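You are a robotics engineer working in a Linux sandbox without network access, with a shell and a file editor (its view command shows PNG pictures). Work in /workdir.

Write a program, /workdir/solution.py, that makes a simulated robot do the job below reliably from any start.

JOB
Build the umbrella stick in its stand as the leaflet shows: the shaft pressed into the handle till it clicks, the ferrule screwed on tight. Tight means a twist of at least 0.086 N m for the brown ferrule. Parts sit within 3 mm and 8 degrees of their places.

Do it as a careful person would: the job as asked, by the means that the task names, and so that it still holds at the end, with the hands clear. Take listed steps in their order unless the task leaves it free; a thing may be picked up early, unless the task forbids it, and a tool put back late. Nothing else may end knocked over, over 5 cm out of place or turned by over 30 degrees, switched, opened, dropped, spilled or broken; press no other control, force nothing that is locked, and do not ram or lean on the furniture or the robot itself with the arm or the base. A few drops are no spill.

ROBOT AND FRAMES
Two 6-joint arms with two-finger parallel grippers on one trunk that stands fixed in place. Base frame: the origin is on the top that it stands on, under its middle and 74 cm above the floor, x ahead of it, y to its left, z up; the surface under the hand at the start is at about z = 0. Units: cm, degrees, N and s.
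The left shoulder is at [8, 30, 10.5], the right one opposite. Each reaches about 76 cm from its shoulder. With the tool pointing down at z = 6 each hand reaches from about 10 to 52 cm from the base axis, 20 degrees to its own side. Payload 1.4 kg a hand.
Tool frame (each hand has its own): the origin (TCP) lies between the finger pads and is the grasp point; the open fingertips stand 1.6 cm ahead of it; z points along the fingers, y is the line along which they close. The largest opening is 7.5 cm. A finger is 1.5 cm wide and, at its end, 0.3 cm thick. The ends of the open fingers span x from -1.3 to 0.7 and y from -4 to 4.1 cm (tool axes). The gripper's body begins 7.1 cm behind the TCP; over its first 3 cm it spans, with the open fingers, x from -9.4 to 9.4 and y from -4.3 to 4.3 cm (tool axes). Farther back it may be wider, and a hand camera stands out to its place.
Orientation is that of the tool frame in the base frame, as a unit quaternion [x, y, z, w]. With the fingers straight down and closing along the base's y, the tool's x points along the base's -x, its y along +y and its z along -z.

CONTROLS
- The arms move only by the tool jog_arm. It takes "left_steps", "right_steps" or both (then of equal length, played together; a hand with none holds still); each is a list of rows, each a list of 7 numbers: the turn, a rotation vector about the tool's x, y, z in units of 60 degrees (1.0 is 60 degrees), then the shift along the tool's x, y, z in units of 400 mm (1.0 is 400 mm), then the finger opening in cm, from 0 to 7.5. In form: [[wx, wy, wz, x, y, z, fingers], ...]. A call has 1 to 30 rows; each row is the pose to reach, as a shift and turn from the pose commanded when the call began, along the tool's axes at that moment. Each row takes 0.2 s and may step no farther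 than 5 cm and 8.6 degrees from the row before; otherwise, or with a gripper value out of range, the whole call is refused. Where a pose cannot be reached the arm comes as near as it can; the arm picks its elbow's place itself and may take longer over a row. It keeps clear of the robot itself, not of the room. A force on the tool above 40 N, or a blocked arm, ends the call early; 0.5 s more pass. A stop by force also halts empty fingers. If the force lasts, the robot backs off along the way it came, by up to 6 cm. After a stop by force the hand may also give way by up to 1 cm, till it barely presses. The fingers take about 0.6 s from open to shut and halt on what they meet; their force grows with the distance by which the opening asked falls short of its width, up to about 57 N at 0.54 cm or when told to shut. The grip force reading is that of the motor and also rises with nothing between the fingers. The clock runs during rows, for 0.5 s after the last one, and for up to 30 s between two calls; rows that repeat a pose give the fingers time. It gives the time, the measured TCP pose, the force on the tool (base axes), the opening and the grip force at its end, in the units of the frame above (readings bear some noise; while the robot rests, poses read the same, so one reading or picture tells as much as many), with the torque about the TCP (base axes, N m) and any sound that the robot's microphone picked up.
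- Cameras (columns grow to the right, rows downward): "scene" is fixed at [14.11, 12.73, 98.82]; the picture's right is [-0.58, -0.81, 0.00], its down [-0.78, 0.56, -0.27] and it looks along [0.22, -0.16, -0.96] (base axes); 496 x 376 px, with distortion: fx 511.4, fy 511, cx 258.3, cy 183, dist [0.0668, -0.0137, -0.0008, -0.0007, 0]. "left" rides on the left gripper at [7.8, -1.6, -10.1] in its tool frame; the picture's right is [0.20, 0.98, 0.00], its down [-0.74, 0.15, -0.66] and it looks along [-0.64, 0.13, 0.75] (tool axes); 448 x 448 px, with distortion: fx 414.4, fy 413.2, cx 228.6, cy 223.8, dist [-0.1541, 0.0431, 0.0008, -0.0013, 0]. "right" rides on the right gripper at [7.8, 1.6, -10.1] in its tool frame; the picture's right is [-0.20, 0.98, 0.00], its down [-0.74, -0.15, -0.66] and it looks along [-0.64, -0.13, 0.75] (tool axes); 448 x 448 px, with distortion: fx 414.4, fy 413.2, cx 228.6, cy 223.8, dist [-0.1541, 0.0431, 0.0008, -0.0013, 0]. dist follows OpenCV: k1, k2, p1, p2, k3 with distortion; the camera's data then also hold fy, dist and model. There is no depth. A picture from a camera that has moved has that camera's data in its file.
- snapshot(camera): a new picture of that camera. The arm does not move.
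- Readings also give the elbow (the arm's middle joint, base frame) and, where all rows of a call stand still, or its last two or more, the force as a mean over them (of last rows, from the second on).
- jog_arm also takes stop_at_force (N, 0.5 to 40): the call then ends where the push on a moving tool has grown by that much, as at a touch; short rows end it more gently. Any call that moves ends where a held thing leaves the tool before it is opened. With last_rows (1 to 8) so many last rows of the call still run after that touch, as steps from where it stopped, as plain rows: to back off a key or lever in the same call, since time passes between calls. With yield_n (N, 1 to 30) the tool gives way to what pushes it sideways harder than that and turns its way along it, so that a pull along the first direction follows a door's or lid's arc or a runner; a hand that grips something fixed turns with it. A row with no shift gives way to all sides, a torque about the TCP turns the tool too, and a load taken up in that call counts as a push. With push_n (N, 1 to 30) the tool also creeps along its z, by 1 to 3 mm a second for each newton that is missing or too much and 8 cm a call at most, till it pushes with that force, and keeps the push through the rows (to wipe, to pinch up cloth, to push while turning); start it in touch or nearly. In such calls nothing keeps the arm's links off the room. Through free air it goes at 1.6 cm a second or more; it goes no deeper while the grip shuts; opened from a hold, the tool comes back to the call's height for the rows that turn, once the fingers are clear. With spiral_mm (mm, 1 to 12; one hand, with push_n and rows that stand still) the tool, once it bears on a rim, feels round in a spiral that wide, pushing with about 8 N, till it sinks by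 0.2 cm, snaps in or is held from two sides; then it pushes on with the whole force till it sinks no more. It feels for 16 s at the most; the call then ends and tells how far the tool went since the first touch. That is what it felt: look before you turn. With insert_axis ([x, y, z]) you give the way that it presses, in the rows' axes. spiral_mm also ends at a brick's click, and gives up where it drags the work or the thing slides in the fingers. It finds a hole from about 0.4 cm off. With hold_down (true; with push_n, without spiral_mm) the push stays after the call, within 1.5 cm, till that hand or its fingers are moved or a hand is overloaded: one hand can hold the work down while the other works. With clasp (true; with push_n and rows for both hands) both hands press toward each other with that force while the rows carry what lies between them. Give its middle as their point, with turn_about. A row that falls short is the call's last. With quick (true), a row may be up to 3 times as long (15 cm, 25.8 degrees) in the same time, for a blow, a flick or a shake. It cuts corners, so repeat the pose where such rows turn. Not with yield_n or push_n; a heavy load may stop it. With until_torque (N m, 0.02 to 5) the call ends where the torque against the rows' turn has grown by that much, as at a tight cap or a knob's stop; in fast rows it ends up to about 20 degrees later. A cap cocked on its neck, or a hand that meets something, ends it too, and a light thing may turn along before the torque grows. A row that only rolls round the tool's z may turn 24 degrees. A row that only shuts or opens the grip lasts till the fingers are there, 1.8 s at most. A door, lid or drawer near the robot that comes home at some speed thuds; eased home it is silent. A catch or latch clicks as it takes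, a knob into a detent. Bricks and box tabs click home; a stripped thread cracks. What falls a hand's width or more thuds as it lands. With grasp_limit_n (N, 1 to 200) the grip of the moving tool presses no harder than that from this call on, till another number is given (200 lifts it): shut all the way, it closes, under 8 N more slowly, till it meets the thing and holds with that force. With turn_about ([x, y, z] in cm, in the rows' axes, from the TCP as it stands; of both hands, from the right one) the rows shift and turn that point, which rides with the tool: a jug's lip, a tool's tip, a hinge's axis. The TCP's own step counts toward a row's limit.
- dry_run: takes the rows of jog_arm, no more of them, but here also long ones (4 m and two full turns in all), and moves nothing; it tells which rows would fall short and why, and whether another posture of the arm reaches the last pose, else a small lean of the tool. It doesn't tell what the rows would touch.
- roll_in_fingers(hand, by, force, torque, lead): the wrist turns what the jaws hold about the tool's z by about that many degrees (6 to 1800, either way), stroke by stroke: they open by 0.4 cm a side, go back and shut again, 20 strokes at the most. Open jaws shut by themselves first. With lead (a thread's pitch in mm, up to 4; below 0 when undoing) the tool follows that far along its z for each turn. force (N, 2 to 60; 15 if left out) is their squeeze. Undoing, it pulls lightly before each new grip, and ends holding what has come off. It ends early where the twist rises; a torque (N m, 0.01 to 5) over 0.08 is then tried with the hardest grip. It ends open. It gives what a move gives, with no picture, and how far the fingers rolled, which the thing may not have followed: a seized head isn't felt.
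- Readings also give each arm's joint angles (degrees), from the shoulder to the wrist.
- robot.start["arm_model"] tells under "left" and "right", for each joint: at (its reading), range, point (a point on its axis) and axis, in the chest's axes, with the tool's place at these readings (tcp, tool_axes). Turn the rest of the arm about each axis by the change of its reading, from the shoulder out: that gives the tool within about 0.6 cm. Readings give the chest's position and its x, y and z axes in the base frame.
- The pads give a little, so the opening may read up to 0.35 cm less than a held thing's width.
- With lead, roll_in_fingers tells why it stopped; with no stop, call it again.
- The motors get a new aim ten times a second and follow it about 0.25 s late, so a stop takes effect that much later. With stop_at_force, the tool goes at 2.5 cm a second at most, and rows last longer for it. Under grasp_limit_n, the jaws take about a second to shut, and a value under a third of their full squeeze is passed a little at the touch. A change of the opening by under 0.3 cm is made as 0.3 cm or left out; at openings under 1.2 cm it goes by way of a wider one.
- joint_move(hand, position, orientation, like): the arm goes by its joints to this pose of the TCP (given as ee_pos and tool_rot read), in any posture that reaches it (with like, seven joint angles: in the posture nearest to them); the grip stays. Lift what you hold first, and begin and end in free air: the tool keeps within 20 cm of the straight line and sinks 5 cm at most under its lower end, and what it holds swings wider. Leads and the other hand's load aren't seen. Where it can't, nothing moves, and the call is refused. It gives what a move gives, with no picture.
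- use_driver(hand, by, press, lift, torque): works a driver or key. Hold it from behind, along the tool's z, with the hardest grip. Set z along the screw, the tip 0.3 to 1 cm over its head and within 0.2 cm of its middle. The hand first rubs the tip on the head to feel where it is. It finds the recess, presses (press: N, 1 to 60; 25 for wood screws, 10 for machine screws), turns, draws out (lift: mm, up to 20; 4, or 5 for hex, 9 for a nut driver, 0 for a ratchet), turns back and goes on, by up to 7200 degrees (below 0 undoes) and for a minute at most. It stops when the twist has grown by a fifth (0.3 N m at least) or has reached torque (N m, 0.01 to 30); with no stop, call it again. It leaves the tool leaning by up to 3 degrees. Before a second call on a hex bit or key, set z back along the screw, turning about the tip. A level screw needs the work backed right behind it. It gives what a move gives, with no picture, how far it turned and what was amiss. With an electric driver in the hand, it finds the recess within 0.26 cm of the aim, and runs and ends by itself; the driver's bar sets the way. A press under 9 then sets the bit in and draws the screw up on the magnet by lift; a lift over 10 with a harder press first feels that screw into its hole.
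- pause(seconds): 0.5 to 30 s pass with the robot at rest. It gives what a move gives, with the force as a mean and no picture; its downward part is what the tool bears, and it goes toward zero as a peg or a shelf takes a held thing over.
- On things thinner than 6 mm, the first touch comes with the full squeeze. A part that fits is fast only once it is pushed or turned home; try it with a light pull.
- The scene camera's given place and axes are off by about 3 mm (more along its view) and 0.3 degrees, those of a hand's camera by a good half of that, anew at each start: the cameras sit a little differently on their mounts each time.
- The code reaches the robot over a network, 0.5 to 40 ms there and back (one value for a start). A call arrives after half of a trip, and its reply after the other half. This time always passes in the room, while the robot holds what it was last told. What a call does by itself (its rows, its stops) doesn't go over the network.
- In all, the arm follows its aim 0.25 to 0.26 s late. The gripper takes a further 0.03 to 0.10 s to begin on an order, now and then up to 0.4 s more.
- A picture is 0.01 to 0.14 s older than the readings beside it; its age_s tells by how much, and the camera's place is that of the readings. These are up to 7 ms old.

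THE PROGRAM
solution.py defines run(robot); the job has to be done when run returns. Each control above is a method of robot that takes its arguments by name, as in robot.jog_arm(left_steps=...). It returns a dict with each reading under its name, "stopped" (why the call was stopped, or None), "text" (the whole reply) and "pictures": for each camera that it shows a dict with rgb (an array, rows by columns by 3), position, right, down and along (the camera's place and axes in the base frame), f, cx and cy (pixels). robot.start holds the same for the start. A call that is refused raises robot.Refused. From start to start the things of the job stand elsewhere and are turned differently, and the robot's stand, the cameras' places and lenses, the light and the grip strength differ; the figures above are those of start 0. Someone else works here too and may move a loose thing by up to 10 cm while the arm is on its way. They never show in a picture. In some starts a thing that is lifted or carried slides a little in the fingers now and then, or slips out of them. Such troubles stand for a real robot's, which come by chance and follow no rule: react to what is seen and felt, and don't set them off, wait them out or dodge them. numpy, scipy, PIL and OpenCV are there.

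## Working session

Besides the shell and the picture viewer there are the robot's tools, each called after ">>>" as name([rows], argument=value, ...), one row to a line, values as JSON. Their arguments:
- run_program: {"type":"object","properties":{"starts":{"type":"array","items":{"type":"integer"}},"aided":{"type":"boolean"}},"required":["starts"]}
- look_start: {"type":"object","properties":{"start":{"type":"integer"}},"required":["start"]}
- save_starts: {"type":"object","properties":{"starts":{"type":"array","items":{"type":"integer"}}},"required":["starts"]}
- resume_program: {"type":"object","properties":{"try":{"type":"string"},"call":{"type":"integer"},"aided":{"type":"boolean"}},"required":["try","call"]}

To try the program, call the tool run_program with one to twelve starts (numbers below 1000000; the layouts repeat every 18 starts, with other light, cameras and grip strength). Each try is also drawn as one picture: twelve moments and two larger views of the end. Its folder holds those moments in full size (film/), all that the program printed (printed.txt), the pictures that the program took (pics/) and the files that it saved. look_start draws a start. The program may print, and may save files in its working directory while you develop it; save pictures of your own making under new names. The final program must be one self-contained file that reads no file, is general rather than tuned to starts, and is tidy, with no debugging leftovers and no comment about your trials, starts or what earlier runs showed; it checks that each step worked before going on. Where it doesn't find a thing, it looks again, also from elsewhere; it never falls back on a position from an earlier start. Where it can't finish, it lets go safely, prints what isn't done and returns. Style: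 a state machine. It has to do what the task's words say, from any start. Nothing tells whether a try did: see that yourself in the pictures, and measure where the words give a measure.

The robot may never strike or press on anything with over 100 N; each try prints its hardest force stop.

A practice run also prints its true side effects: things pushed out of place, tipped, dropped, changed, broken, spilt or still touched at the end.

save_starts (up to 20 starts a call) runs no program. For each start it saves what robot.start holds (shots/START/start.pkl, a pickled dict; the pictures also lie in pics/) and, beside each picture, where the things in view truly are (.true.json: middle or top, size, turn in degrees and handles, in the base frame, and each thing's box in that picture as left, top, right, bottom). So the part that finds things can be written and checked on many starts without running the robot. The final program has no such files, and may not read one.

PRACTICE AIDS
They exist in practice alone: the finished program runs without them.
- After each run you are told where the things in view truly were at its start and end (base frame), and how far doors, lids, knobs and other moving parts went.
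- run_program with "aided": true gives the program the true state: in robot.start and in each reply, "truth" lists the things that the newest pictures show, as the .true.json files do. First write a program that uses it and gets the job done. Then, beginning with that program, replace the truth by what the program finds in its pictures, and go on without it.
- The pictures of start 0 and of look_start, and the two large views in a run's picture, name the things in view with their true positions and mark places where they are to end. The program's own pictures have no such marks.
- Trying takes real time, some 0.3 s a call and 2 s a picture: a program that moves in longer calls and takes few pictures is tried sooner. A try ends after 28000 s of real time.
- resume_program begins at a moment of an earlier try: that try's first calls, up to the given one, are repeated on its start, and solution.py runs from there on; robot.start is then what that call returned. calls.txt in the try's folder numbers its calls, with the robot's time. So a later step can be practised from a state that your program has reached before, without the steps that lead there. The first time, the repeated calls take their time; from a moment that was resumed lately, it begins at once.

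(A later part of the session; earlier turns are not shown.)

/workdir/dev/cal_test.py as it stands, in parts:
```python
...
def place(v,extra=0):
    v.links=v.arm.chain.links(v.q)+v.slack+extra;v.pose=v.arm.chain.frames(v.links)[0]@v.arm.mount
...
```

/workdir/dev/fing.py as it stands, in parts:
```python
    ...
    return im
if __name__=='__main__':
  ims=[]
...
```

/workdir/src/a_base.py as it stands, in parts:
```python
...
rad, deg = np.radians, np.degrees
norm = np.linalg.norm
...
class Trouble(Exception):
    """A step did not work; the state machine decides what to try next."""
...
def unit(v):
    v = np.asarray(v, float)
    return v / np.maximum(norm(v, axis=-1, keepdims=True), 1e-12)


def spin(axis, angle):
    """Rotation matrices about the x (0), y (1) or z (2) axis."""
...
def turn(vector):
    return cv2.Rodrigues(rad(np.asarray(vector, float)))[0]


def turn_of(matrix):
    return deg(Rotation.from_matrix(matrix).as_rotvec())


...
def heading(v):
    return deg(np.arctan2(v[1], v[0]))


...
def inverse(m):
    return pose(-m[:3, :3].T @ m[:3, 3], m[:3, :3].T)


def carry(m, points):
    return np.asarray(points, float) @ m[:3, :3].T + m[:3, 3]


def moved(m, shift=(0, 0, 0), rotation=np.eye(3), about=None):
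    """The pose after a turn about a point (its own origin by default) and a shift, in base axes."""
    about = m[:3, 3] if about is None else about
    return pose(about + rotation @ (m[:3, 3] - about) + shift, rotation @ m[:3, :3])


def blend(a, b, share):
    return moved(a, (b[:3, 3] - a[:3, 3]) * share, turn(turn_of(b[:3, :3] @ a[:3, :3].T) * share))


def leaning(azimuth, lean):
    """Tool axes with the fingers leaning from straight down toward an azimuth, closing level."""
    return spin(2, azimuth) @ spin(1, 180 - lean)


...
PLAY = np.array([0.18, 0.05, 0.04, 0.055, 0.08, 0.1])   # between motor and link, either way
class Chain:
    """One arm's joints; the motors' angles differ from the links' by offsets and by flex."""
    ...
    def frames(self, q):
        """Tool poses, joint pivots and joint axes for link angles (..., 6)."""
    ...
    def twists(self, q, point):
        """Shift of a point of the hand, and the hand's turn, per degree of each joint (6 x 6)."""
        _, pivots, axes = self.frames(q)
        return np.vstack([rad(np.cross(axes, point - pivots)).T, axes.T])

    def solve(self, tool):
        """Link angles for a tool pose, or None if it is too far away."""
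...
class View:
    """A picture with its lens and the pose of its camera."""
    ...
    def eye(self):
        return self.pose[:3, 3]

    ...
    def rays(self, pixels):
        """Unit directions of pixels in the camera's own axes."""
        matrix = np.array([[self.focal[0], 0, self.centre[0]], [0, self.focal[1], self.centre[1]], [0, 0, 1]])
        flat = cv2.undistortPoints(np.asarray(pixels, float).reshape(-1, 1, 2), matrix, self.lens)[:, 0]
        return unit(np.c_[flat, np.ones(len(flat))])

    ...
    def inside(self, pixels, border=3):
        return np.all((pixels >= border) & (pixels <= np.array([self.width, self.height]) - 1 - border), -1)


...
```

View /workdir/v/a.png

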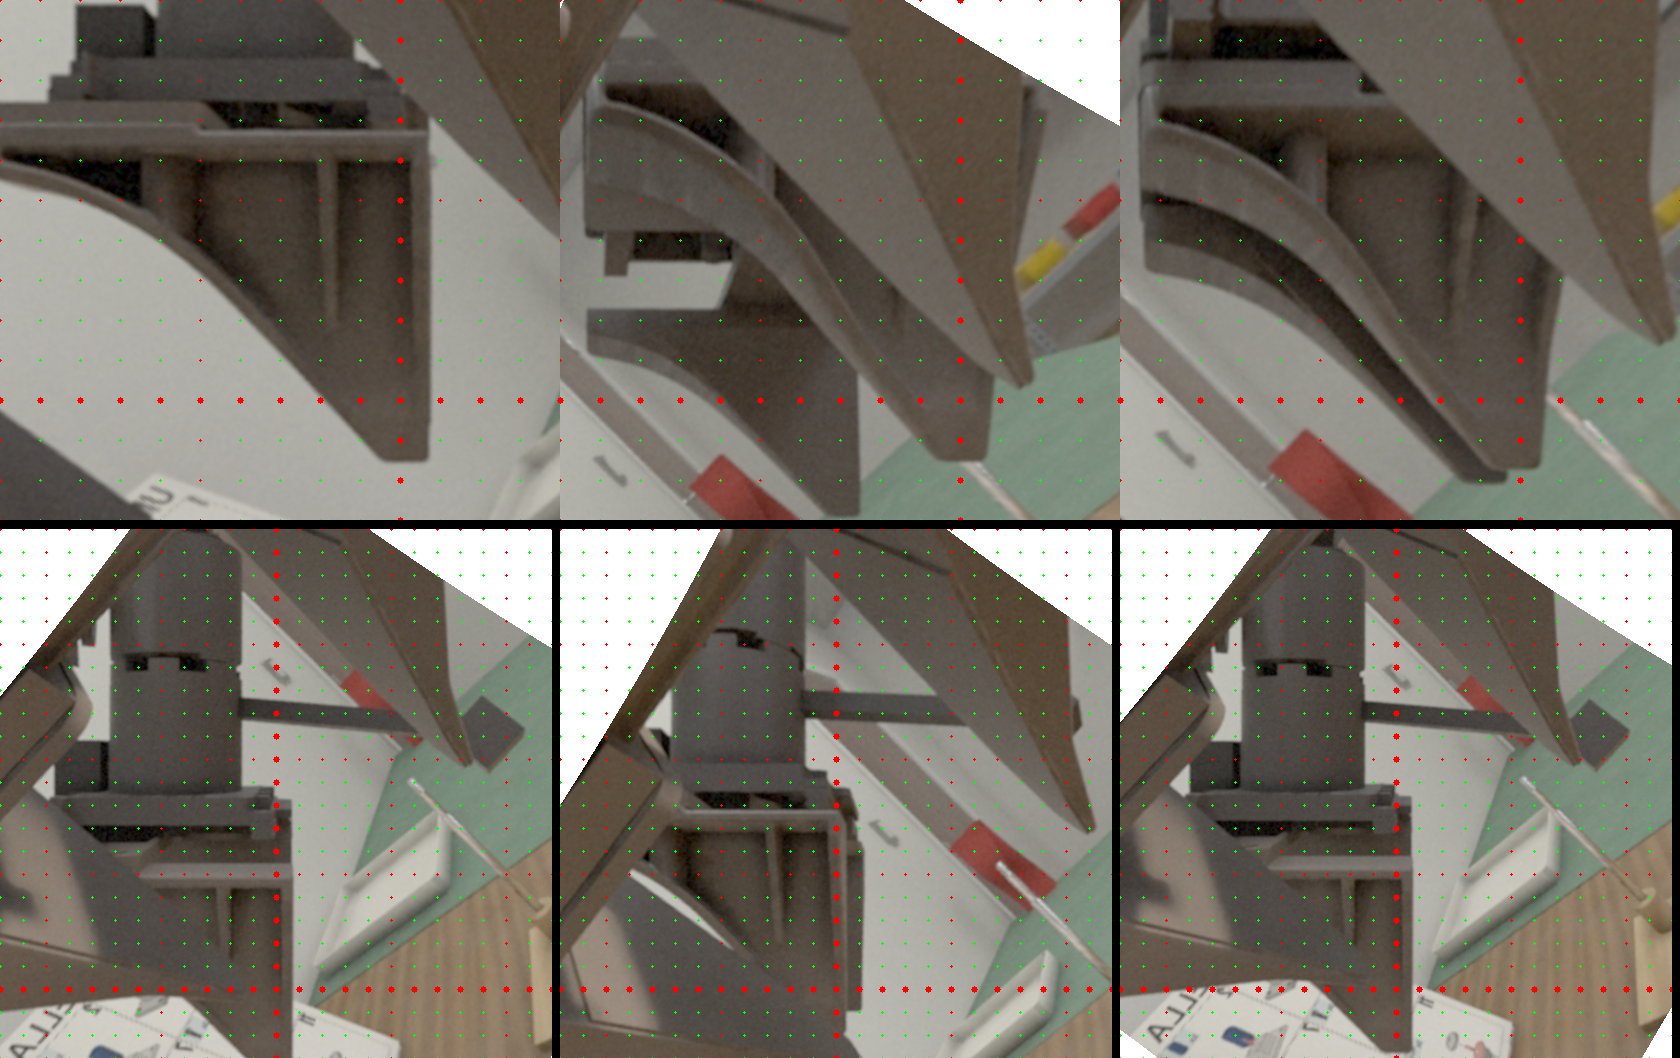

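```bash
cd /workdir; cat > src/c_motion.py <<'EOF'


# ------------------------------------------------------------------------------ arms in motion

OPEN = 7.5
STIFFNESS = np.array([80.0, 80.0, 80.0, 40.0, 10.0, 10.0])    # N m per radian of each motor
FRICTION = np.array([0.35, 1.0, 0.85, 1.0, 0.65, 0.7])        # degrees that a moving joint trails its aim
BREAKAWAY = np.array([0.55, 1.45, 1.2, 1.3, 0.9, 1.05])       # smallest pulse that moves a resting joint

FINGER_BALLS = np.array([(x, radius, z, radius) for z, radius, xs in (
    (1.38, 0.22, (-0.35, 0.1, 0.5)), (0.7, 0.27, (-0.9, -0.25, 0.45)), (0.0, 0.33, (-1.5, -0.6, 0.4)),
    (-1.0, 0.5, (-2.3, -1.0, 0.25)), (-2.2, 0.7, (-3.2, -1.6, 0.0)), (-3.6, 0.95, (-4.4, -2.3, -0.2)),
    (-5.8, 1.3, (-8.3, -6.3, -4.3, -2.3, -0.5))) for x in xs])
BODY_BALLS = np.array(
    [(x, y, -8.0, 1.25) for x in (-8.6, -6.5, -4.4, -2.3, -0.3) for y in (-3.2, -1.1, 1.1, 3.2)]
    + [(-4.4, 0, z, 3.2) for z in (-11, -14, -17, -20)] + [(-8.3, 0, -9.8, 1.7), (-8.4, 0, -16.6, 3.4)])
CAMERA_BALLS = np.array([(x, 0.2 * x, -12 + 0.08 * x, 0.8) for x in (0, 1.7, 3.4, 5.1, 6.8)]
                        + [(8.7, 1.8, -11.1, 1.6)])


class Arm:
    """What is known of one arm: its readings, its aim, its friction and what it holds."""

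    def __init__(self, hand, start):
        self.hand = hand
        self.chain = Chain(hand, start)
        self.mount = None
        self.slack = np.zeros(6)
        self.lag = np.array([-FRICTION, FRICTION])
        self.pulse = np.array([BREAKAWAY, BREAKAWAY])
        self.grip = OPEN
        self.load, self.in_hand = None, None
        self.q = None
        self.read(start)
        self.aim = self.q.copy()

    def read(self, reply):
        """Takes the motor angles from a reply, sharpened by the finer readings of the tool's pose."""
        q = np.delete(np.array(reply[self.hand + "_joint angles"], float), 2)
        tool = self.chain.frames(q)[0]
        rotation = Rotation.from_quat(reply[self.hand + "_tool_rot"]).as_matrix()
        miss = np.r_[reply[self.hand + "_ee_pos"] - tool[:3, 3], turn_of(rotation @ tool[:3, :3].T), np.zeros(6)]
        weight = 1 / np.repeat([0.008, 0.06, 0.035, 0.035], 3)
        system = np.vstack([self.chain.twists(q, tool[:3, 3]), np.eye(6)])
        q += np.linalg.lstsq(system * weight[:, None], miss * weight, rcond=None)[0]
        if self.q is not None:
            self.slack = np.clip(self.slack - (q - self.q), -PLAY, PLAY)
        self.q = q
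        self.opening = reply[self.hand + "_grip_width"]
        self.force = np.array(reply[self.hand + "_force"], float)

    @property
    def links(self):
        return self.chain.links(self.q) + self.slack

    @property
    def tool(self):
        return self.chain.frames(self.links)[0]

    @property
    def rest(self):
        """The aim, relative to the joints, at which friction holds them best."""
        return self.lag.mean(0)

    def rows(self, aims, grips):
        start = inverse(self.chain.frames(self.aim)[0])
        steps = [start @ tool for tool in self.chain.frames(np.array(aims))[0]]
        return [[*map(float, turn_of(s[:3, :3]) / 60), *map(float, s[:3, 3] / 40), float(grip)]
                for s, grip in zip(steps, grips)]

    def balls(self, motors, opening=None, load=True):
        """Centres (n, m, 3) and radii (m) of balls that cover the arm; the finger balls come first."""
        motors = np.atleast_2d(motors)
        tools, p, _ = self.chain.frames(motors + self.chain.links(motors[0]) - motors[0])
        finger = FINGER_BALLS + [0, (self.opening if opening is None else opening) / 2, 0, 0]
        local = [finger, finger * [1, -1, 1, 1], BODY_BALLS, CAMERA_BALLS * [1, self.chain.side, 1, 1]]
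        if load and self.load is not None:
            covering = self.load.balls
            local.append(np.c_[carry(self.in_hand, covering[:, :3]), covering[:, 3]])
        local = np.vstack(local)
        centres = local[:, :3] @ tools[:, :3, :3].transpose(0, 2, 1) + tools[:, None, :3, 3]
        links = [p[:, j] + share * (p[:, j + 1] - p[:, j]) for j in (1, 2) for share in (0.25, 0.5, 0.75, 1.0)]
        return np.concatenate([centres, np.stack(links, 1)], 1), np.r_[local[:, 3], 4.5, 4.5, 4.5, 6, 4.5, 4.5, 4.5, 4.5]


def prism(place, half=(0.0, 0.0), radius=0.0, top=0.0):
    """An upright obstacle: a rectangle with rounded corners that reaches up to a height."""
    return [place[0, 3], place[1, 3], *unit(place[:2, 0] + 1e-9), *half, radius, top]


def prism_distance(points, prisms):
    """Distances (..., k) of points from upright obstacles; below zero inside."""
    x, y, c, s, half_x, half_y, radius, top = np.asarray(prisms, float).T
    dx, dy = points[..., :1] - x, points[..., 1:2] - y
    u, v = abs(c * dx + s * dy) - half_x, abs(c * dy - s * dx) - half_y
    side = np.hypot(np.maximum(u, 0), np.maximum(v, 0)) + np.minimum(np.maximum(u, v), 0) - radius
    over = points[..., 2:] - top
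    return np.hypot(np.maximum(side, 0), np.maximum(over, 0)) + np.minimum(np.maximum(side, over), 0)


class Rig:
    """Both arms, moved through a room whose obstacles are known."""

    TRAVEL_FLOOR = 4.0

    def __init__(self, robot):
        self.robot = robot
        self.left, self.right = self.arms = [Arm(hand, robot.start) for hand in ("left", "right")]
        self.obstacles = {"robot": [prism(pose(), radius=6, top=8), prism(pose(), radius=3, top=100)]
                          + [prism(pose(arm.chain.base), radius=5.5, top=15) for arm in self.arms]}
        self.wall = None
        self.heard = ""
        self.random = np.random.default_rng(0)

    def other(self, arm):
        return self.right if arm is self.left else self.left

    # -- talking to the robot

    def take(self, reply):
        for arm in self.arms:
            arm.read(reply)
        self.heard += " ".join(line for line in reply["text"].splitlines() if "sound" in line or "heard" in line)
        self.note(reply)  #DBG
        return reply

    def send(self, arm, aims, grips=None, **options):
        """Plays a list of motor aims, one row each."""
        grips = [arm.grip] * len(aims) if grips is None else grips
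        for first in range(0, len(aims), 30):
            part = slice(first, first + 30)
            try:
                reply = self.robot.jog_arm(**{arm.hand + "_steps": arm.rows(aims[part], grips[part])}, **options)
            except self.robot.Refused as refusal:
                raise Trouble(f"a move was refused: {refusal}")
            self.take(reply)
            arm.aim, arm.grip = np.array(aims[part][-1]), grips[part][-1]
            if reply["stopped"]:
                self.regain(arm)
                raise Trouble(f"a move was stopped: {reply['stopped']}")

    def regain(self, arm):
        """After a move that ended early, makes the aim known again by setting it to where the arm is."""
        arm.aim = arm.q.copy()
        tool = arm.chain.frames(arm.aim)[0]
        try:
            self.take(self.robot.joint_move(hand=arm.hand, position=tool[:3, 3].tolist(),
                                            orientation=Rotation.from_matrix(tool[:3, :3]).as_quat().tolist()))
        except self.robot.Refused:
            pass

    def snapshot(self, arm=None):
        camera = arm.hand if arm else "scene"
        picture = self.robot.snapshot(camera=camera)["pictures"][camera]
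        view = View(picture)
        view.arm = arm
        if arm:
            if arm.mount is None:
                arm.mount = inverse(arm.chain.frames(arm.q)[0]) @ view.pose
            view.motors, view.slack, view.opening = arm.q.copy(), arm.slack.copy(), arm.opening
            view.pose = arm.tool @ arm.mount
        self.keep(view, picture)  #DBG
        return view

    # -- moving against friction

    def follow(self, arm, path, speed=2.0, learn=True, **options):
        """Runs along a path of motor angles at `speed` cm a row, with the aim ahead by each joint's friction."""
        path = np.vstack([arm.q, path])
        dense = np.vstack([np.linspace(a, b, int(abs(b - a).max()) + 2) for a, b in zip(path, path[1:])])
        tips = arm.chain.frames(dense)[0][:, :3, 3]
        steps = np.maximum(norm(np.diff(tips, axis=0), axis=1), norm(np.diff(dense, axis=0), axis=1) * 0.6)
        length = np.r_[0, np.cumsum(steps)]
        count = int(length[-1] / speed) + 3
        pace = np.minimum(np.minimum(np.arange(count), np.arange(count)[::-1] * 0.7) + 0.6, 2.0)
        while length[-1] * pace.max() / pace.sum() > speed * 1.1:
            pace = np.insert(pace, pace.argmax(), pace.max())
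        marks = np.r_[0, np.cumsum(pace)] / pace.sum() * length[-1]
        points = np.array([np.interp(marks, length, joint) for joint in dense.T]).T
        drift, aims, furthest = np.zeros(6), [], points[0]
        for point in points[1:]:
            drift = np.where(abs(point - furthest) > 0.12, np.sign(point - furthest), drift)
            furthest = np.where((point - furthest) * drift > 0, point, furthest)
            aims.append(point + np.select([drift < 0, drift > 0], arm.lag, arm.rest))
        self.send(arm, aims + aims[-1:], **options)
        if learn:
            for j in np.flatnonzero(abs(points[-1] - points[max(-6, -len(points))]) > 1.0):
                way = int(drift[j] > 0)
                trailing = np.clip((arm.aim[j] - arm.q[j]) * drift[j], -0.3, 2.0) * drift[j]
                arm.lag[way, j] += 0.25 * (trailing - arm.lag[way, j])

    def straight(self, arm, goal, start=None):
        """Motor angles along the straight line to a tool pose, or None if some lie out of reach."""
        start = arm.chain.tool(arm.q) if start is None else start
        count = int(max(norm(goal[:3, 3] - start[:3, 3]), norm(turn_of(goal[:3, :3] @ start[:3, :3].T)) / 5)) + 1
        path = [arm.chain.motors(blend(start, goal, (k + 1) / count), 0.3) for k in range(count)]
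        return None if any(q is None for q in path) else np.array(path)

    def slide(self, arm, goal, speed=0.8, **options):
        path = self.straight(arm, goal)
        if path is None:
            raise Trouble("a straight move is out of reach")
        self.follow(arm, path, speed, **options)

    def nudge(self, arm, change):
        """Moves resting joints by fractions of a degree: a short pulse of the aim breaks them loose."""
        way, joints = (change > 0).astype(int), np.arange(6)
        size, before = np.minimum(abs(change), 0.6), arm.q
        kick = np.sign(change) * (arm.pulse[way, joints] + 1.3 * size)
        landing = before + arm.rest + change
        self.send(arm, [np.where(size > 0, landing + kick - np.sign(change) * size, landing), landing])
        gone = (arm.q - before) * np.sign(change)
        adjust = np.select([gone < 0.35 * abs(change), gone > 1.5 * abs(change) + 0.05], [0.14, -0.2], 0.0)
        arm.pulse[way, joints] = np.clip(arm.pulse[way, joints] + adjust * (size > 0), 0.4 * BREAKAWAY, 1.8 * BREAKAWAY)

    def settle(self, arm, goal, point=(0, 0, 0), within=(0.06, 0.06, 0.1, 1.0, 1.0, 1.5), tries=12):
        """Nudges the tool until a point of it lies as at the goal pose. Returns the miss in tolerances."""
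        within = np.array(within)
        ease = np.array([0.25, 0.2, 0.25, 0.5, 0.6, 0.7])
        for attempt in range(tries + 1):
            tool = arm.tool
            miss = np.r_[carry(goal, point) - carry(tool, point), turn_of(goal[:3, :3] @ tool[:3, :3].T)] / within
            worst = max(norm(miss[:2]), abs(miss[2]), norm(miss[3:5]), abs(miss[5]))
            if worst <= 1 or attempt == tries:
                self.log("settle", attempt, worst.round(1))  #DBG
                return worst
            system = arm.chain.twists(arm.links, carry(tool, point)) / within[:, None]
            change = np.zeros(6)
            for count in range(1, 7):
                options = []
                for joints in map(list, itertools.combinations(range(6), count)):
                    a = system[:, joints]
                    step = np.linalg.solve(a.T @ a + np.diag(0.01 / ease[joints] ** 2), a.T @ miss)
                    options.append((norm(miss - a @ step) + 0.1 * norm(step / ease[joints]), joints, step))
                cost, joints, step = min(options, key=lambda option: option[0])
                if norm(miss - system[:, joints] @ step) < 0.7 or count == 6:
                    change[joints] = step
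                    break
            if abs(change).max() > 1.2:
                self.follow(arm, [arm.q + change], 0.5)
            else:
                self.nudge(arm, change)

    def set_grip(self, arm, opening, **options):
        self.send(arm, [arm.q + arm.rest] * 3, [opening] * 3, **options)

    # -- keeping clear

    def clearance(self, arm, motors, skip=(), floor=0.0, opening=None, load=True, partner=None):
        """The smallest gap, for each set of motor angles, between the arm and anything else."""
        centres, radii = arm.balls(motors, opening, load)
        prisms = [p for name, group in self.obstacles.items() if name not in skip for p in group]
        gaps = np.minimum(prism_distance(centres[:, :-7], prisms).min(-1), centres[:, :-7, 2] - floor) - radii[:-7] \
            if False else None
        reach = prism_distance(centres, prisms)
        reach[:, -8:, 2:4] = np.inf
        gaps = np.minimum(reach.min(-1), centres[..., 2] - floor)
        if self.wall is not None:
            gaps = np.minimum(gaps, centres @ self.wall[:3] - self.wall[3])
        gaps = (gaps - radii).min(1)
        other = self.other(arm)
        theirs, their_radii = other.balls(other.q if partner is None else partner)
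        squares = (centres ** 2).sum(-1)[..., None] + (theirs[0] ** 2).sum(-1) - 2 * centres @ theirs[0].T
        between = np.sqrt(np.maximum(squares, 0)) - radii[:, None] - their_radii
        return np.minimum(gaps, between.min((1, 2)) - 0.5)

    def route(self, arm, goal, margin=2.0):
        """A path of motor angles to the goal that keeps clear of everything, or None."""
        ends = self.clearance(arm, [arm.q, goal], floor=self.TRAVEL_FLOOR)

        def free(a, b):
            line = np.linspace(a, b, int(abs(b - a).max() / 1.5) + 2)
            away = np.array([abs(line - end).max(1) for end in (arm.q, goal)])
            need = np.minimum(margin, (ends[:, None] - 0.3 + 0.08 * away).min(0))
            return np.all(self.clearance(arm, line, floor=self.TRAVEL_FLOOR) >= need)

        if free(arm.q, goal):
            return [goal]
        low, high = arm.chain.low + 3, arm.chain.high - 3
        trees = [[[arm.q]], [[goal]]]
        for attempt in range(400):
            mine, theirs = trees[attempt % 2], trees[1 - attempt % 2]
            branch = mine[0 if attempt < 40 else self.random.integers(len(mine))]
            share = self.random.uniform(0, 0.6)
            point = branch[-1] + share * (theirs[0][0] - branch[-1])
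            point += self.random.normal(size=6) * [10, 14, 14, 14, 4, 4] * self.random.uniform(0.4, 1.4) + [0, -10, 3, -3, 0, 0]
            point = np.clip(point, low, high)
            if not free(branch[-1], point):
                continue
            mine.append(branch + [point])
            for end in sorted(theirs, key=lambda b: abs(b[-1] - point).max())[:3]:
                if free(point, end[-1]):
                    path = mine[-1] + end[::-1] if attempt % 2 == 0 else end + mine[-1][::-1]
                    for _ in range(3):
                        for k in range(1, len(path) - 1):
                            nearer = 0.65 * path[k] + 0.175 * (path[k - 1] + path[k + 1])
                            if free(path[k - 1], nearer) and free(nearer, path[k + 1]):
                                path[k] = nearer
                    return path[1:]
        return None

    def travel(self, arm, goal):
        """Goes through free air to a set of motor angles."""
        path = None if goal is None else self.route(arm, goal) or self.route(arm, goal, 1.0)
        if path is None:
            raise Trouble("there is no free way for the arm")
        self.follow(arm, path, 3.2)
EOF
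python3 - <<'EOF'
s=open('/workdir/src/c_motion.py').read()
a=s.index("        gaps = np.minimum(prism_distance(centres[:, :-7]");b=s.index("        reach = prism_distance")
open('/workdir/src/c_motion.py','w').write(s[:a]+s[b:])
EOF
cat > src/y_debug.py <<'EOF'


# DBG-BEGIN
np.set_printoptions(precision=2, suppress=True, linewidth=170)
LOG = open("log.txt", "w")
VIEWS = []
STD = ("t:", "left_", "right_", "chest", "left joints", "right joints")
def _log(self, *a):
    print(f"[{getattr(self, 'calls', 0)} {getattr(self, 'clock', 0):.0f}s]", *a, file=LOG, flush=True)
def _note(self, reply):
    self.calls = getattr(self, "calls", 0) + 1
    self.clock = reply.get("t", 0)
    extra = [l for l in reply["text"].splitlines() if not l.startswith(STD)]
    if extra or reply["stopped"]:
        self.log("REPLY", reply["stopped"], extra)
def _keep(self, view, picture):
    self.calls = getattr(self, "calls", 0) + 1
    view.index = len(VIEWS)
    VIEWS.append(dict(pic={k: v for k, v in picture.items() if k != "rgb"}, jpg=cv2.imencode(".png", view.rgb)[1], hand=view.arm.hand if view.arm else None,
        pose=view.pose.copy(), tag=getattr(self, "tag", ""), call=self.calls,
        arms={a.hand: dict(q=a.q.copy(), slack=a.slack.copy(), opening=a.opening, offset=a.chain.offset.copy(), mount=a.mount, tool=a.tool,
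                           load=a.load.name if a.load else None, in_hand=a.in_hand) for a in self.arms}))
def _dump(robot, extra=None):
    pickle.dump((robot.start, VIEWS, extra), open("views.pkl", "wb"))
Rig.log, Rig.note, Rig.keep = _log, _note, _keep
# DBG-END
EOF
cat > src/d_calib.py <<'EOF'


# --------------------------------------------------------------------------- self-calibration

# Where the tool goes (x, y toward its own side, z) and how it is turned (azimuth inward, lean, bank, roll).
CALIBRATION_POSES = [(30, 20, 27, 35, 40, 0, 0), (40, 16, 26, 10, 45, 22, -10), (42, 4, 27, 5, 48, -15, 15),
                     (33, -3, 26, 10, 38, 10, 0), (36, 7, 15, 20, 20, -18, -12), (40, 12, 13, 40, 35, 15, 12),
                     (27, 3, 15, 5, 15, 0, 0), (26, 10, 22, 0, 30, -20, 0), (38, 0, 17, 35, 45, 0, -15)]


def calibration_tour(rig, arm):
    side, views = arm.chain.side, []
    for x, y, z, azimuth, lean, bank, roll in CALIBRATION_POSES:
        rotation = spin(2, side * azimuth) @ spin(0, side * bank) @ spin(1, 180 - lean) @ spin(2, side * roll)
        goal = arm.chain.motors(pose([x, -side * y, z], rotation))
        for lift in (0, 4, 8, 12):
            goal = arm.chain.motors(pose([x, -side * y, z + lift], rotation @ spin(1, -1.5 * lift)))
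            if goal is not None and rig.clearance(arm, goal, floor=rig.TRAVEL_FLOOR)[0] > 2:
                rig.travel(arm, goal)
                views.append(rig.snapshot(arm))
                break
    return views


def match_views(views):
    """Pairs of rays that show the same spot, for each pair of views."""
    sift, found = cv2.SIFT_create(900, contrastThreshold=0.02, enable_precise_upscale=True), []
    for view in views:
        own_hand = np.median([v.rgb.max(2) for v in views if v.arm is view.arm], 0) < 75
        mask = 1 - cv2.dilate(own_hand.astype(np.uint8), np.ones((15, 15)))
        spots, marks = sift.detectAndCompute(cv2.cvtColor(view.rgb, cv2.COLOR_RGB2GRAY), mask)
        found.append((view.rays([spot.pt for spot in spots]), marks) if len(spots) > 20 else None)
    pairs = []
    for i, j in itertools.combinations(range(len(views)), 2):
        if found[i] is None or found[j] is None:
            continue
        best = np.array([(a.queryIdx, a.trainIdx) for a, b in cv2.BFMatcher().knnMatch(found[i][1], found[j][1], k=2)
                         if a.distance < 0.7 * b.distance])
        if len(best) >= 15:
            a, b = found[i][0][best[:, 0]], found[j][0][best[:, 1]]
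            good = cv2.findEssentialMat(a[:, :2] / a[:, 2:], b[:, :2] / b[:, 2:], np.eye(3), cv2.RANSAC, 0.999, 0.0025)[1]
            if good is not None and good.sum() >= 12:
                pairs.append((i, j, a[good[:, 0] > 0], b[good[:, 0] > 0]))
    return pairs


def adjust_arms(arms, views, pairs, mount_doubt):
    """Finds the joint offsets and camera mounts with which all matched rays meet. Returns the spots."""
    doubt = np.r_[np.tile([4.0] * 6 + [mount_doubt] * 3 + [0.17] * 3, 2), np.tile(0.5 * PLAY + 0.01, len(views))]
    x, mounts = np.zeros(len(doubt)), [arm.mount for arm in arms]
    for step in range(16):
        for k, arm in enumerate(arms):
            own = x[12 * k:]
            arm.chain.offset, arm.mount = own[:6].copy(), moved(mounts[k], own[6:9], turn(own[9:12]))
        effects = np.zeros((len(views), 6, len(x)))
        for i, view in enumerate(views):
            k, jitter, chain = 12 * arms.index(view.arm), slice(24 + 6 * i, 30 + 6 * i), view.arm.chain
            links = chain.links(view.motors) + view.slack + x[jitter]
            tool = chain.frames(links)[0]
            view.pose = tool @ view.arm.mount
            effects[i, :, k:k + 6] = effects[i, :, jitter] = chain.twists(links, view.eye)
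            effects[i, :3, k + 6:k + 9] = effects[i, 3:, k + 9:k + 12] = tool[:3, :3]
        normal, slope, spots = np.diag(doubt ** -2.0), x / doubt ** 2, []
        for i, j, a, b in pairs:
            a, b, base = a @ views[i].pose[:3, :3].T, b @ views[j].pose[:3, :3].T, views[j].eye - views[i].eye
            across, turn_a, turn_b = np.cross(a, b), np.cross(a, np.cross(b, base)), np.cross(b, np.cross(base, a))
            scale = views[i].focal[0] / np.sqrt((turn_a ** 2 + turn_b ** 2).sum(1))
            miss = across @ base * scale
            weight = 1 / (1 + (miss / max(0.5, 40 * 0.6 ** step)) ** 2)
            rows = np.c_[-across, rad(turn_a), across, rad(turn_b)] * scale[:, None]
            effect = np.vstack([effects[i], effects[j]])
            normal += effect.T @ (rows.T @ (rows * weight[:, None])) @ effect
            slope += effect.T @ (rows.T @ (miss * weight))
            depth = (np.cross(base, b) * across).sum(1) / (across ** 2).sum(1)
            spots.append((views[i].eye + a * depth[:, None])[(abs(miss) < 0.5) & (norm(across, axis=1) > 0.15)])
        x -= np.linalg.solve(normal, slope)
    return np.vstack(spots)
EOF
cat > dev/t5.py <<'EOF'
def run(robot):
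    rig=Rig(robot)
    T={t['name']:t for t in robot.start['truth']}
    try: body(robot,rig,T)
    finally: _dump(robot,T)
def look(rig,arm,c,dist,az,lean,opening=None):
    R=leaning(az,lean);d=(R@arm.mount[:3,:3])@unit([0,-.2,1])
    q=arm.chain.motors(pose(c-d*dist-R@arm.mount[:3,3],R))
    if q is None or rig.clearance(arm,q,floor=1.5)[0]<1: return
    rig.travel(arm,q);return rig.snapshot(arm)
def body(robot,rig,T):
    for n,t in T.items():
        if 'shell' not in n: rig.obstacles[n]=[prism(pose(t['centre']),radius=t['size'][0]*.6+.3,top=t['foot_top_z'][1])]
    for arm in rig.arms:
        p=arm.tool[:3,3];rig.slide(arm,pose(p+[0,0,3],arm.tool[:3,:3]));rig.slide(arm,pose([p[0]-1,p[1],25],leaning(0,38)),1.5);rig.regain(arm)
    park=lambda arm:rig.travel(arm,arm.chain.motors(pose([26,-36*arm.chain.side,27],leaning(-20*arm.chain.side,38))))
    for arm in rig.arms: park(arm)
    rig.snapshot()
    views=[];rig.tag='cal'
    for arm in rig.arms: views+=calibration_tour(rig,arm);park(arm)
    t=time.time();pairs=match_views(views);spots=adjust_arms(rig.arms,views,pairs,.17)
    rig.log(len(views),len(pairs),len(spots),time.time()-t,[a.chain.offset for a in rig.arms],[a.lag for a in rig.arms])
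    T['stand']=dict(centre=[35.6,4,1])
    for arm in rig.arms:
        for n,t in T.items():
            if 'shell' in n or 'board' in n: continue
            c=np.array(t['centre'],float)
            if n!='stand' and (c[1]>5)!=(arm is rig.left) and n!='short shaft': continue
            if n=='short shaft' and arm is rig.left: continue
            rig.tag=n;az=heading(c-arm.chain.base)
            for cc,dist,da,lean in ([(c,24,0,10),(c,20,20,25),(c,22,-20,35)] if n=='stand' else [(c+[0,0,7.5],17,0,48),(c+[0,0,-7],19,0,40),(c,30,0,40)] if n=='short shaft' else [(c,17,0,8),(c,15.5,0,35)]):
                v=None
                for k in range(5):
                    v=v or look(rig,arm,cc,dist+k*1.5,az+da,lean+k*3)
            if n not in('stand','short shaft'):
                for k in range(2):
                    g=moved(arm.tool,rig.random.normal(size=3)*.25);rig.settle(arm,g)
                rig.slide(arm,moved(arm.tool,[0,0,5]))
        park(arm);rig.log(arm.lag,arm.pulse)
EOF
cat src/a_base.py src/c_motion.py src/d_calib.py src/y_debug.py dev/t5.py > solution.py
```

```text
(no output)
```

>>> run_program(starts=[1,2], aided=true)

```text
start 1: the program crashed; ended at 9 s after 3 calls; force stops 0; side effects: none; picture: runs/008_start1/film.png
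truly, at the start (base frame, cm): square blue handle middle [46.9, -0.4, 2.8], turned 97.0 degrees; yellow tip cup middle [49.1, 9.6, 0.9], turned -48.0 degrees; buffer spring middle [43.8, 7.6, 1.3], turned 91.0 degrees; slim runner middle [47.4, -8.3, 2.2], turned 112.0 degrees; white stop sleeve middle [25.6, -3.3, 1.1], turned 94.0 degrees; top notch middle [25.1, 1.6, 0.7], turned 119.0 degrees; green felt washer middle [37.4, -11.1, 2.1], turned -96.0 degrees; red rosette middle [22.2, 23.8, 2.1], turned -84.0 degrees; silver top cap middle [23.9, -15.7, 2.3], turned -96.0 degrees; short shaft middle [35.1, 25.2, 9.7], turned -84.0 degrees; brown ferrule middle [46.1, -14.0, 1.9], turned -28.0 degrees; red upper shell middle [40.8, -31.0, 1.8], turned -90.0 degrees; teal upper shell middle [40.8, -25.5, 1.8], turned -90.0 degrees; yellow upper shell middle [40.8, -36.5, 1.8], turned -90.0 degrees; shell board middle [35.0, -31.0, 0.5], turned -90.0 degrees; teal lower shell middle [29.6, -31.0, 1.7], turned -90.0 degrees
truly, at the end (base frame, cm): square blue handle middle [46.9, -0.4, 2.8], turned 97.0 degrees; yellow tip cup middle [49.1, 9.6, 0.9], turned -48.0 degrees; buffer spring middle [43.8, 7.6, 1.3], turned 91.0 degrees; slim runner middle [47.4, -8.3, 2.2], turned 112.0 degrees; white stop sleeve middle [25.6, -3.3, 1.1], turned 94.0 degrees; top notch middle [25.1, 1.6, 0.7], turned 119.0 degrees; green felt washer middle [37.4, -11.1, 2.1], turned -96.0 degrees; red rosette middle [22.2, 23.8, 2.1], turned -84.0 degrees; silver top cap middle [23.9, -15.7, 2.3], turned -96.0 degrees; short shaft middle [35.1, 25.2, 9.7], turned -84.0 degrees; brown ferrule middle [46.1, -14.0, 1.9], turned -28.0 degrees; red upper shell middle [40.8, -31.0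, 1.8], turned -90.0 degrees; teal upper shell middle [40.8, -25.5, 1.8], turned -90.0 degrees; yellow upper shell middle [40.8, -36.5, 1.8], turned -90.0 degrees; shell board middle [35.0, -31.0, 0.5], turned -90.0 degrees; teal lower shell middle [29.6, -31.0, 1.7], turned -90.0 degrees
Traceback (most recent call last):
  File "solution.py", line 641, in run
    try: body(robot,rig,T)
         ~~~~^^^^^^^^^^^^^
  File "solution.py", line 652, in body
    p=arm.tool[:3,3];rig.slide(arm,pose(p+[0,0,3],arm.tool[:3,:3]));rig.slide(arm,pose([p[0]-1,p[1],25],leaning(0,38)),1.5);rig.regain(arm)
                     ~~~~~~~~~^^^^^^^^^^^^^^^^^^^^^^^^^^^^^^^^^^^^^
  File "solution.py", line 431, in slide
    raise Trouble("a straight move is out of reach")
<run_path>.Trouble: a straight move is out of reach

start 2: the program crashed; ended at 8 s after 3 calls; force stops 0; side effects: none; picture: runs/008_start2/film.png
truly, at the start (base frame, cm): square blue handle middle [43.3, 13.5, 2.8], turned -150.0 degrees; yellow tip cup middle [46.5, 2.2, 0.9], turned 35.0 degrees; buffer spring middle [45.9, 8.2, 1.3], turned 180.0 degrees; slim runner middle [22.1, -11.7, 2.2], turned 56.0 degrees; white stop sleeve middle [50.0, -20.1, 1.1], turned 60.0 degrees; top notch middle [20.3, 15.9, 1.6], turned 35.0 degrees; green felt washer middle [41.5, -7.5, 2.1], turned -90.0 degrees; red rosette middle [20.9, 22.2, 2.1], turned -96.0 degrees; silver top cap middle [28.5, -13.5, 2.3], turned -90.0 degrees; short shaft middle [33.9, 20.9, 9.7], turned -96.0 degrees; brown ferrule middle [21.9, 4.5, 1.9], turned -13.0 degrees; red upper shell middle [40.8, -31.0, 1.8], turned -90.0 degrees; teal upper shell middle [40.8, -25.5, 1.8], turned -90.0 degrees; yellow upper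 shell middle [40.8, -36.5, 1.8], turned -90.0 degrees; shell board middle [35.0, -31.0, 0.5], turned -90.0 degrees; teal lower shell middle [29.6, -31.0, 1.7], turned -90.0 degrees
truly, at the end (base frame, cm): square blue handle middle [43.3, 13.5, 2.8], turned -150.0 degrees; yellow tip cup middle [46.5, 2.2, 0.9], turned 35.0 degrees; buffer spring middle [45.9, 8.2, 1.3], turned 180.0 degrees; slim runner middle [22.1, -11.7, 2.2], turned 56.0 degrees; white stop sleeve middle [50.0, -20.1, 1.1], turned 60.0 degrees; top notch middle [20.3, 15.9, 1.6], turned 35.0 degrees; green felt washer middle [41.5, -7.5, 2.1], turned -90.0 degrees; red rosette middle [20.9, 22.2, 2.1], turned -96.0 degrees; silver top cap middle [28.5, -13.5, 2.3], turned -90.0 degrees; short shaft middle [33.9, 20.9, 9.7], turned -96.0 degrees; brown ferrule middle [21.9, 4.5, 1.9], turned -13.0 degrees; red upper shell middle [40.8, -31.0, 1.8], turned -90.0 degrees; teal upper shell middle [40.8, -25.5, 1.8], turned -90.0 degrees; yellow upper shell middle [40.8, -36.5, 1.8], turned -90.0 degrees; shell board middle [35.0, -31.0, 0.5], turned -90.0 degrees; teal lower shell middle [29.6, -31.0, 1.7], turned -90.0 degrees
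Traceback (most recent call last):
  File "solution.py", line 641, in run
    try: body(robot,rig,T)
         ~~~~^^^^^^^^^^^^^
  File "solution.py", line 652, in body
    p=arm.tool[:3,3];rig.slide(arm,pose(p+[0,0,3],arm.tool[:3,:3]));rig.slide(arm,pose([p[0]-1,p[1],25],leaning(0,38)),1.5);rig.regain(arm)
                     ~~~~~~~~~^^^^^^^^^^^^^^^^^^^^^^^^^^^^^^^^^^^^^
  File "solution.py", line 431, in slide
    raise Trouble("a straight move is out of reach")
<run_path>.Trouble: a straight move is out of reach
```

```bash
cd /workdir; python3 - <<'EOF'
s=open('dev/t5.py').read()
s=s.replace("p=arm.tool[:3,3];rig.slide(arm,pose(p+[0,0,3],arm.tool[:3,:3]));rig.slide(arm,pose([p[0]-1,p[1],25],leaning(0,38)),1.5);rig.regain(arm)",
"p=arm.tool[:3,3];rig.follow(arm,[arm.chain.motors(pose([p[0],p[1],z],leaning(0,np.interp(z,[13,16,25],[0,14,40]))),-3) for z in np.linspace(p[2]+1,25,12)],1.5);rig.regain(arm)")
open('dev/t5.py','w').write(s)
EOF
cat > dev/mock.py <<'EOF'
import pickle,json,sys,numpy as np,os
from scipy.spatial.transform import Rotation as Rot
class Mock:
    class Refused(Exception): pass
    def __init__(s,G,n):
        s.G=G;s.start=pickle.load(open(f'/workdir/shots/{n}/start.pkl','rb'));s.start['truth']=json.load(open(f'/workdir/shots/{n}/pics/000_scene.true.json'))['things']
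        s.ch={h:G['Chain'](h,s.start) for h in('left','right')};s.q={h:np.delete(s.start[h+'_joint angles'],2) for h in s.ch};s.T={h:s.ch[h].frames(s.q[h])[0] for h in s.ch};s.g={h:7.5 for h in s.ch};s.t=0
    def rep(s):
        o=dict(stopped=None,text='',t=s.t,pictures={})
        for h,c in s.ch.items():
            T=c.frames(s.q[h])[0];o.update({h+'_joint angles':np.insert(s.q[h],2,0).round(1),h+'_ee_pos':T[:3,3].round(2),h+'_tool_rot':Rot.from_matrix(T[:3,:3]).as_quat().round(3),h+'_grip_width':s.g[h],h+'_force':[0,0,0],h+'_torque':[0,0,0],h+'_grip_force':0})
        return o
    def jog_arm(s,left_steps=None,right_steps=None,**kw):
        G=s.G
        for h,rows in(('left',left_steps),('right',right_steps)):
            if not rows: continue
            T0=s.T[h];assert len(rows)<=30
            for r in rows:
                T=T0@G['pose'](np.array(r[3:6])*40,G['turn'](np.array(r[:3])*60));D=G['inverse'](s.T[h])@T
                if np.linalg.norm(D[:3,3])>5 or np.linalg.norm(G['turn_of'](D[:3,:3]))>8.6: raise s.Refused(f'step {D[:3,3]} {G["turn_of"](D[:3,:3])}')
                s.T[h]=T;a=s.ch[h].solve(T);s.q[h]=np.clip(s.q[h],a-G['FRICTION'],a+G['FRICTION']);s.g[h]=r[6];s.t+=.2
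        s.t+=.5;return s.rep()
    def joint_move(s,hand,position,orientation):
        s.T[hand]=s.G['pose'](position,Rot.from_quat(orientation).as_matrix());return s.rep()
    def snapshot(s,camera):
        p=dict(s.start['pictures'][camera])
        if camera!='scene':
            G=s.G;M=G['inverse'](s.ch[camera].frames(np.delete(s.start[camera+'_joint angles'],2))[0])@G['View'](p).pose;T=s.ch[camera].frames(s.q[camera])[0]@M
            p.update(position=T[:3,3],right=T[:3,0],down=T[:3,1],along=T[:3,2])
        return dict(pictures={camera:p})
if __name__=='__main__':
    os.makedirs('/tmp/mock',exist_ok=True);os.chdir('/tmp/mock')
    G={};exec(compile(open('/workdir/solution.py').read(),'/workdir/solution.py','exec'),G)
    G['match_views']=lambda v:[];G['adjust_arms']=lambda *a:[]
    m=Mock(G,int(sys.argv[1]));G['run'](m);print(m.t,len(G['VIEWS']))
EOF
cat src/a_base.py src/c_motion.py src/d_calib.py src/y_debug.py dev/t5.py > solution.py; for s in 1 2; do time python3 dev/mock.py $s; done; tail -12 /tmp/mock/log.txt
```

```text
252.19999999999544 42
[108 176s] settle 4 0.8
[114 191s] settle 1 0.6
[116 192s] settle 2 0.5
[122 204s] settle 1 0.8
[123 205s] settle 1 0.7
[128 212s] settle 2 0.8
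[129 213s] settle 1 0.4
[142 232s] settle 2 0.4
[144 234s] settle 2 0.8
[152 252s] [[-0.35 -1.   -0.84 -0.99 -0.64 -0.7 ]
 [ 0.35  1.    0.84  0.99  0.65  0.69]] [[0.35 1.05 0.8  0.9  0.7  1.05]
 [0.35 1.05 0.8  0.9  0.7  1.05]]Traceback (most recent call last):
  File "/workdir/solution.py", line 362, in send
    reply = self.robot.jog_arm(**{arm.hand + "_steps": arm.rows(aims[part], grips[part])}, **options)
  File "/workdir/dev/mock.py", line 20, in jog_arm
    if np.linalg.norm(D[:3,3])>5 or np.linalg.norm(G['turn_of'](D[:3,:3]))>8.6: raise s.Refused(f'step {D[:3,3]} {G["turn_of"](D[:3,:3])}')
                                                                                ^^^^^^^^^^^^^^^^^^^^^^^^^^^^^^^^^^^^^^^^^^^^^^^^^^^^^^^^^^^
Mock.Refused: step [3.43 0.46 0.84] [-1.6   9.   -2.09]

During handling of the above exception, another exception occurred:

Traceback (most recent call last):
  File "/workdir/dev/mock.py", line 35, in <module>
    m=Mock(G,int(sys.argv[1]));G['run'](m);print(m.t,len(G['VIEWS']))
                               ~~~~~~~~^^^
  File "/workdir/solution.py", line 641, in run
    try: body(robot,rig,T)
         ~~~~^^^^^^^^^^^^^
  File "/workdir/solution.py", line 671, in body
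    v=v or look(rig,arm,cc,dist+k*1.5,az+da,lean+k*3)
           ~~~~^^^^^^^^^^^^^^^^^^^^^^^^^^^^^^^^^^^^^^
  File "/workdir/solution.py", line 647, in look
    rig.travel(arm,q);return rig.snapshot(arm)
    ~~~~~~~~~~^^^^^^^
  File "/workdir/solution.py", line 534, in travel
    self.follow(arm, path, 3.2)
    ~~~~~~~~~~~^^^^^^^^^^^^^^^^
  File "/workdir/solution.py", line 414, in follow
    self.send(arm, aims + aims[-1:], **options)
    ~~~~~~~~~^^^^^^^^^^^^^^^^^^^^^^^^^^^^^^^^^^
  File "/workdir/solution.py", line 364, in send
    raise Trouble(f"a move was refused: {refusal}")
Trouble: a move was refused: step [3.43 0.46 0.84] [-1.6   9.   -2.09]

real	0m1.654s
user	0m1.705s
sys	0m0.148s

real	0m1.803s
user	0m1.836s
sys	0m0.168s
```

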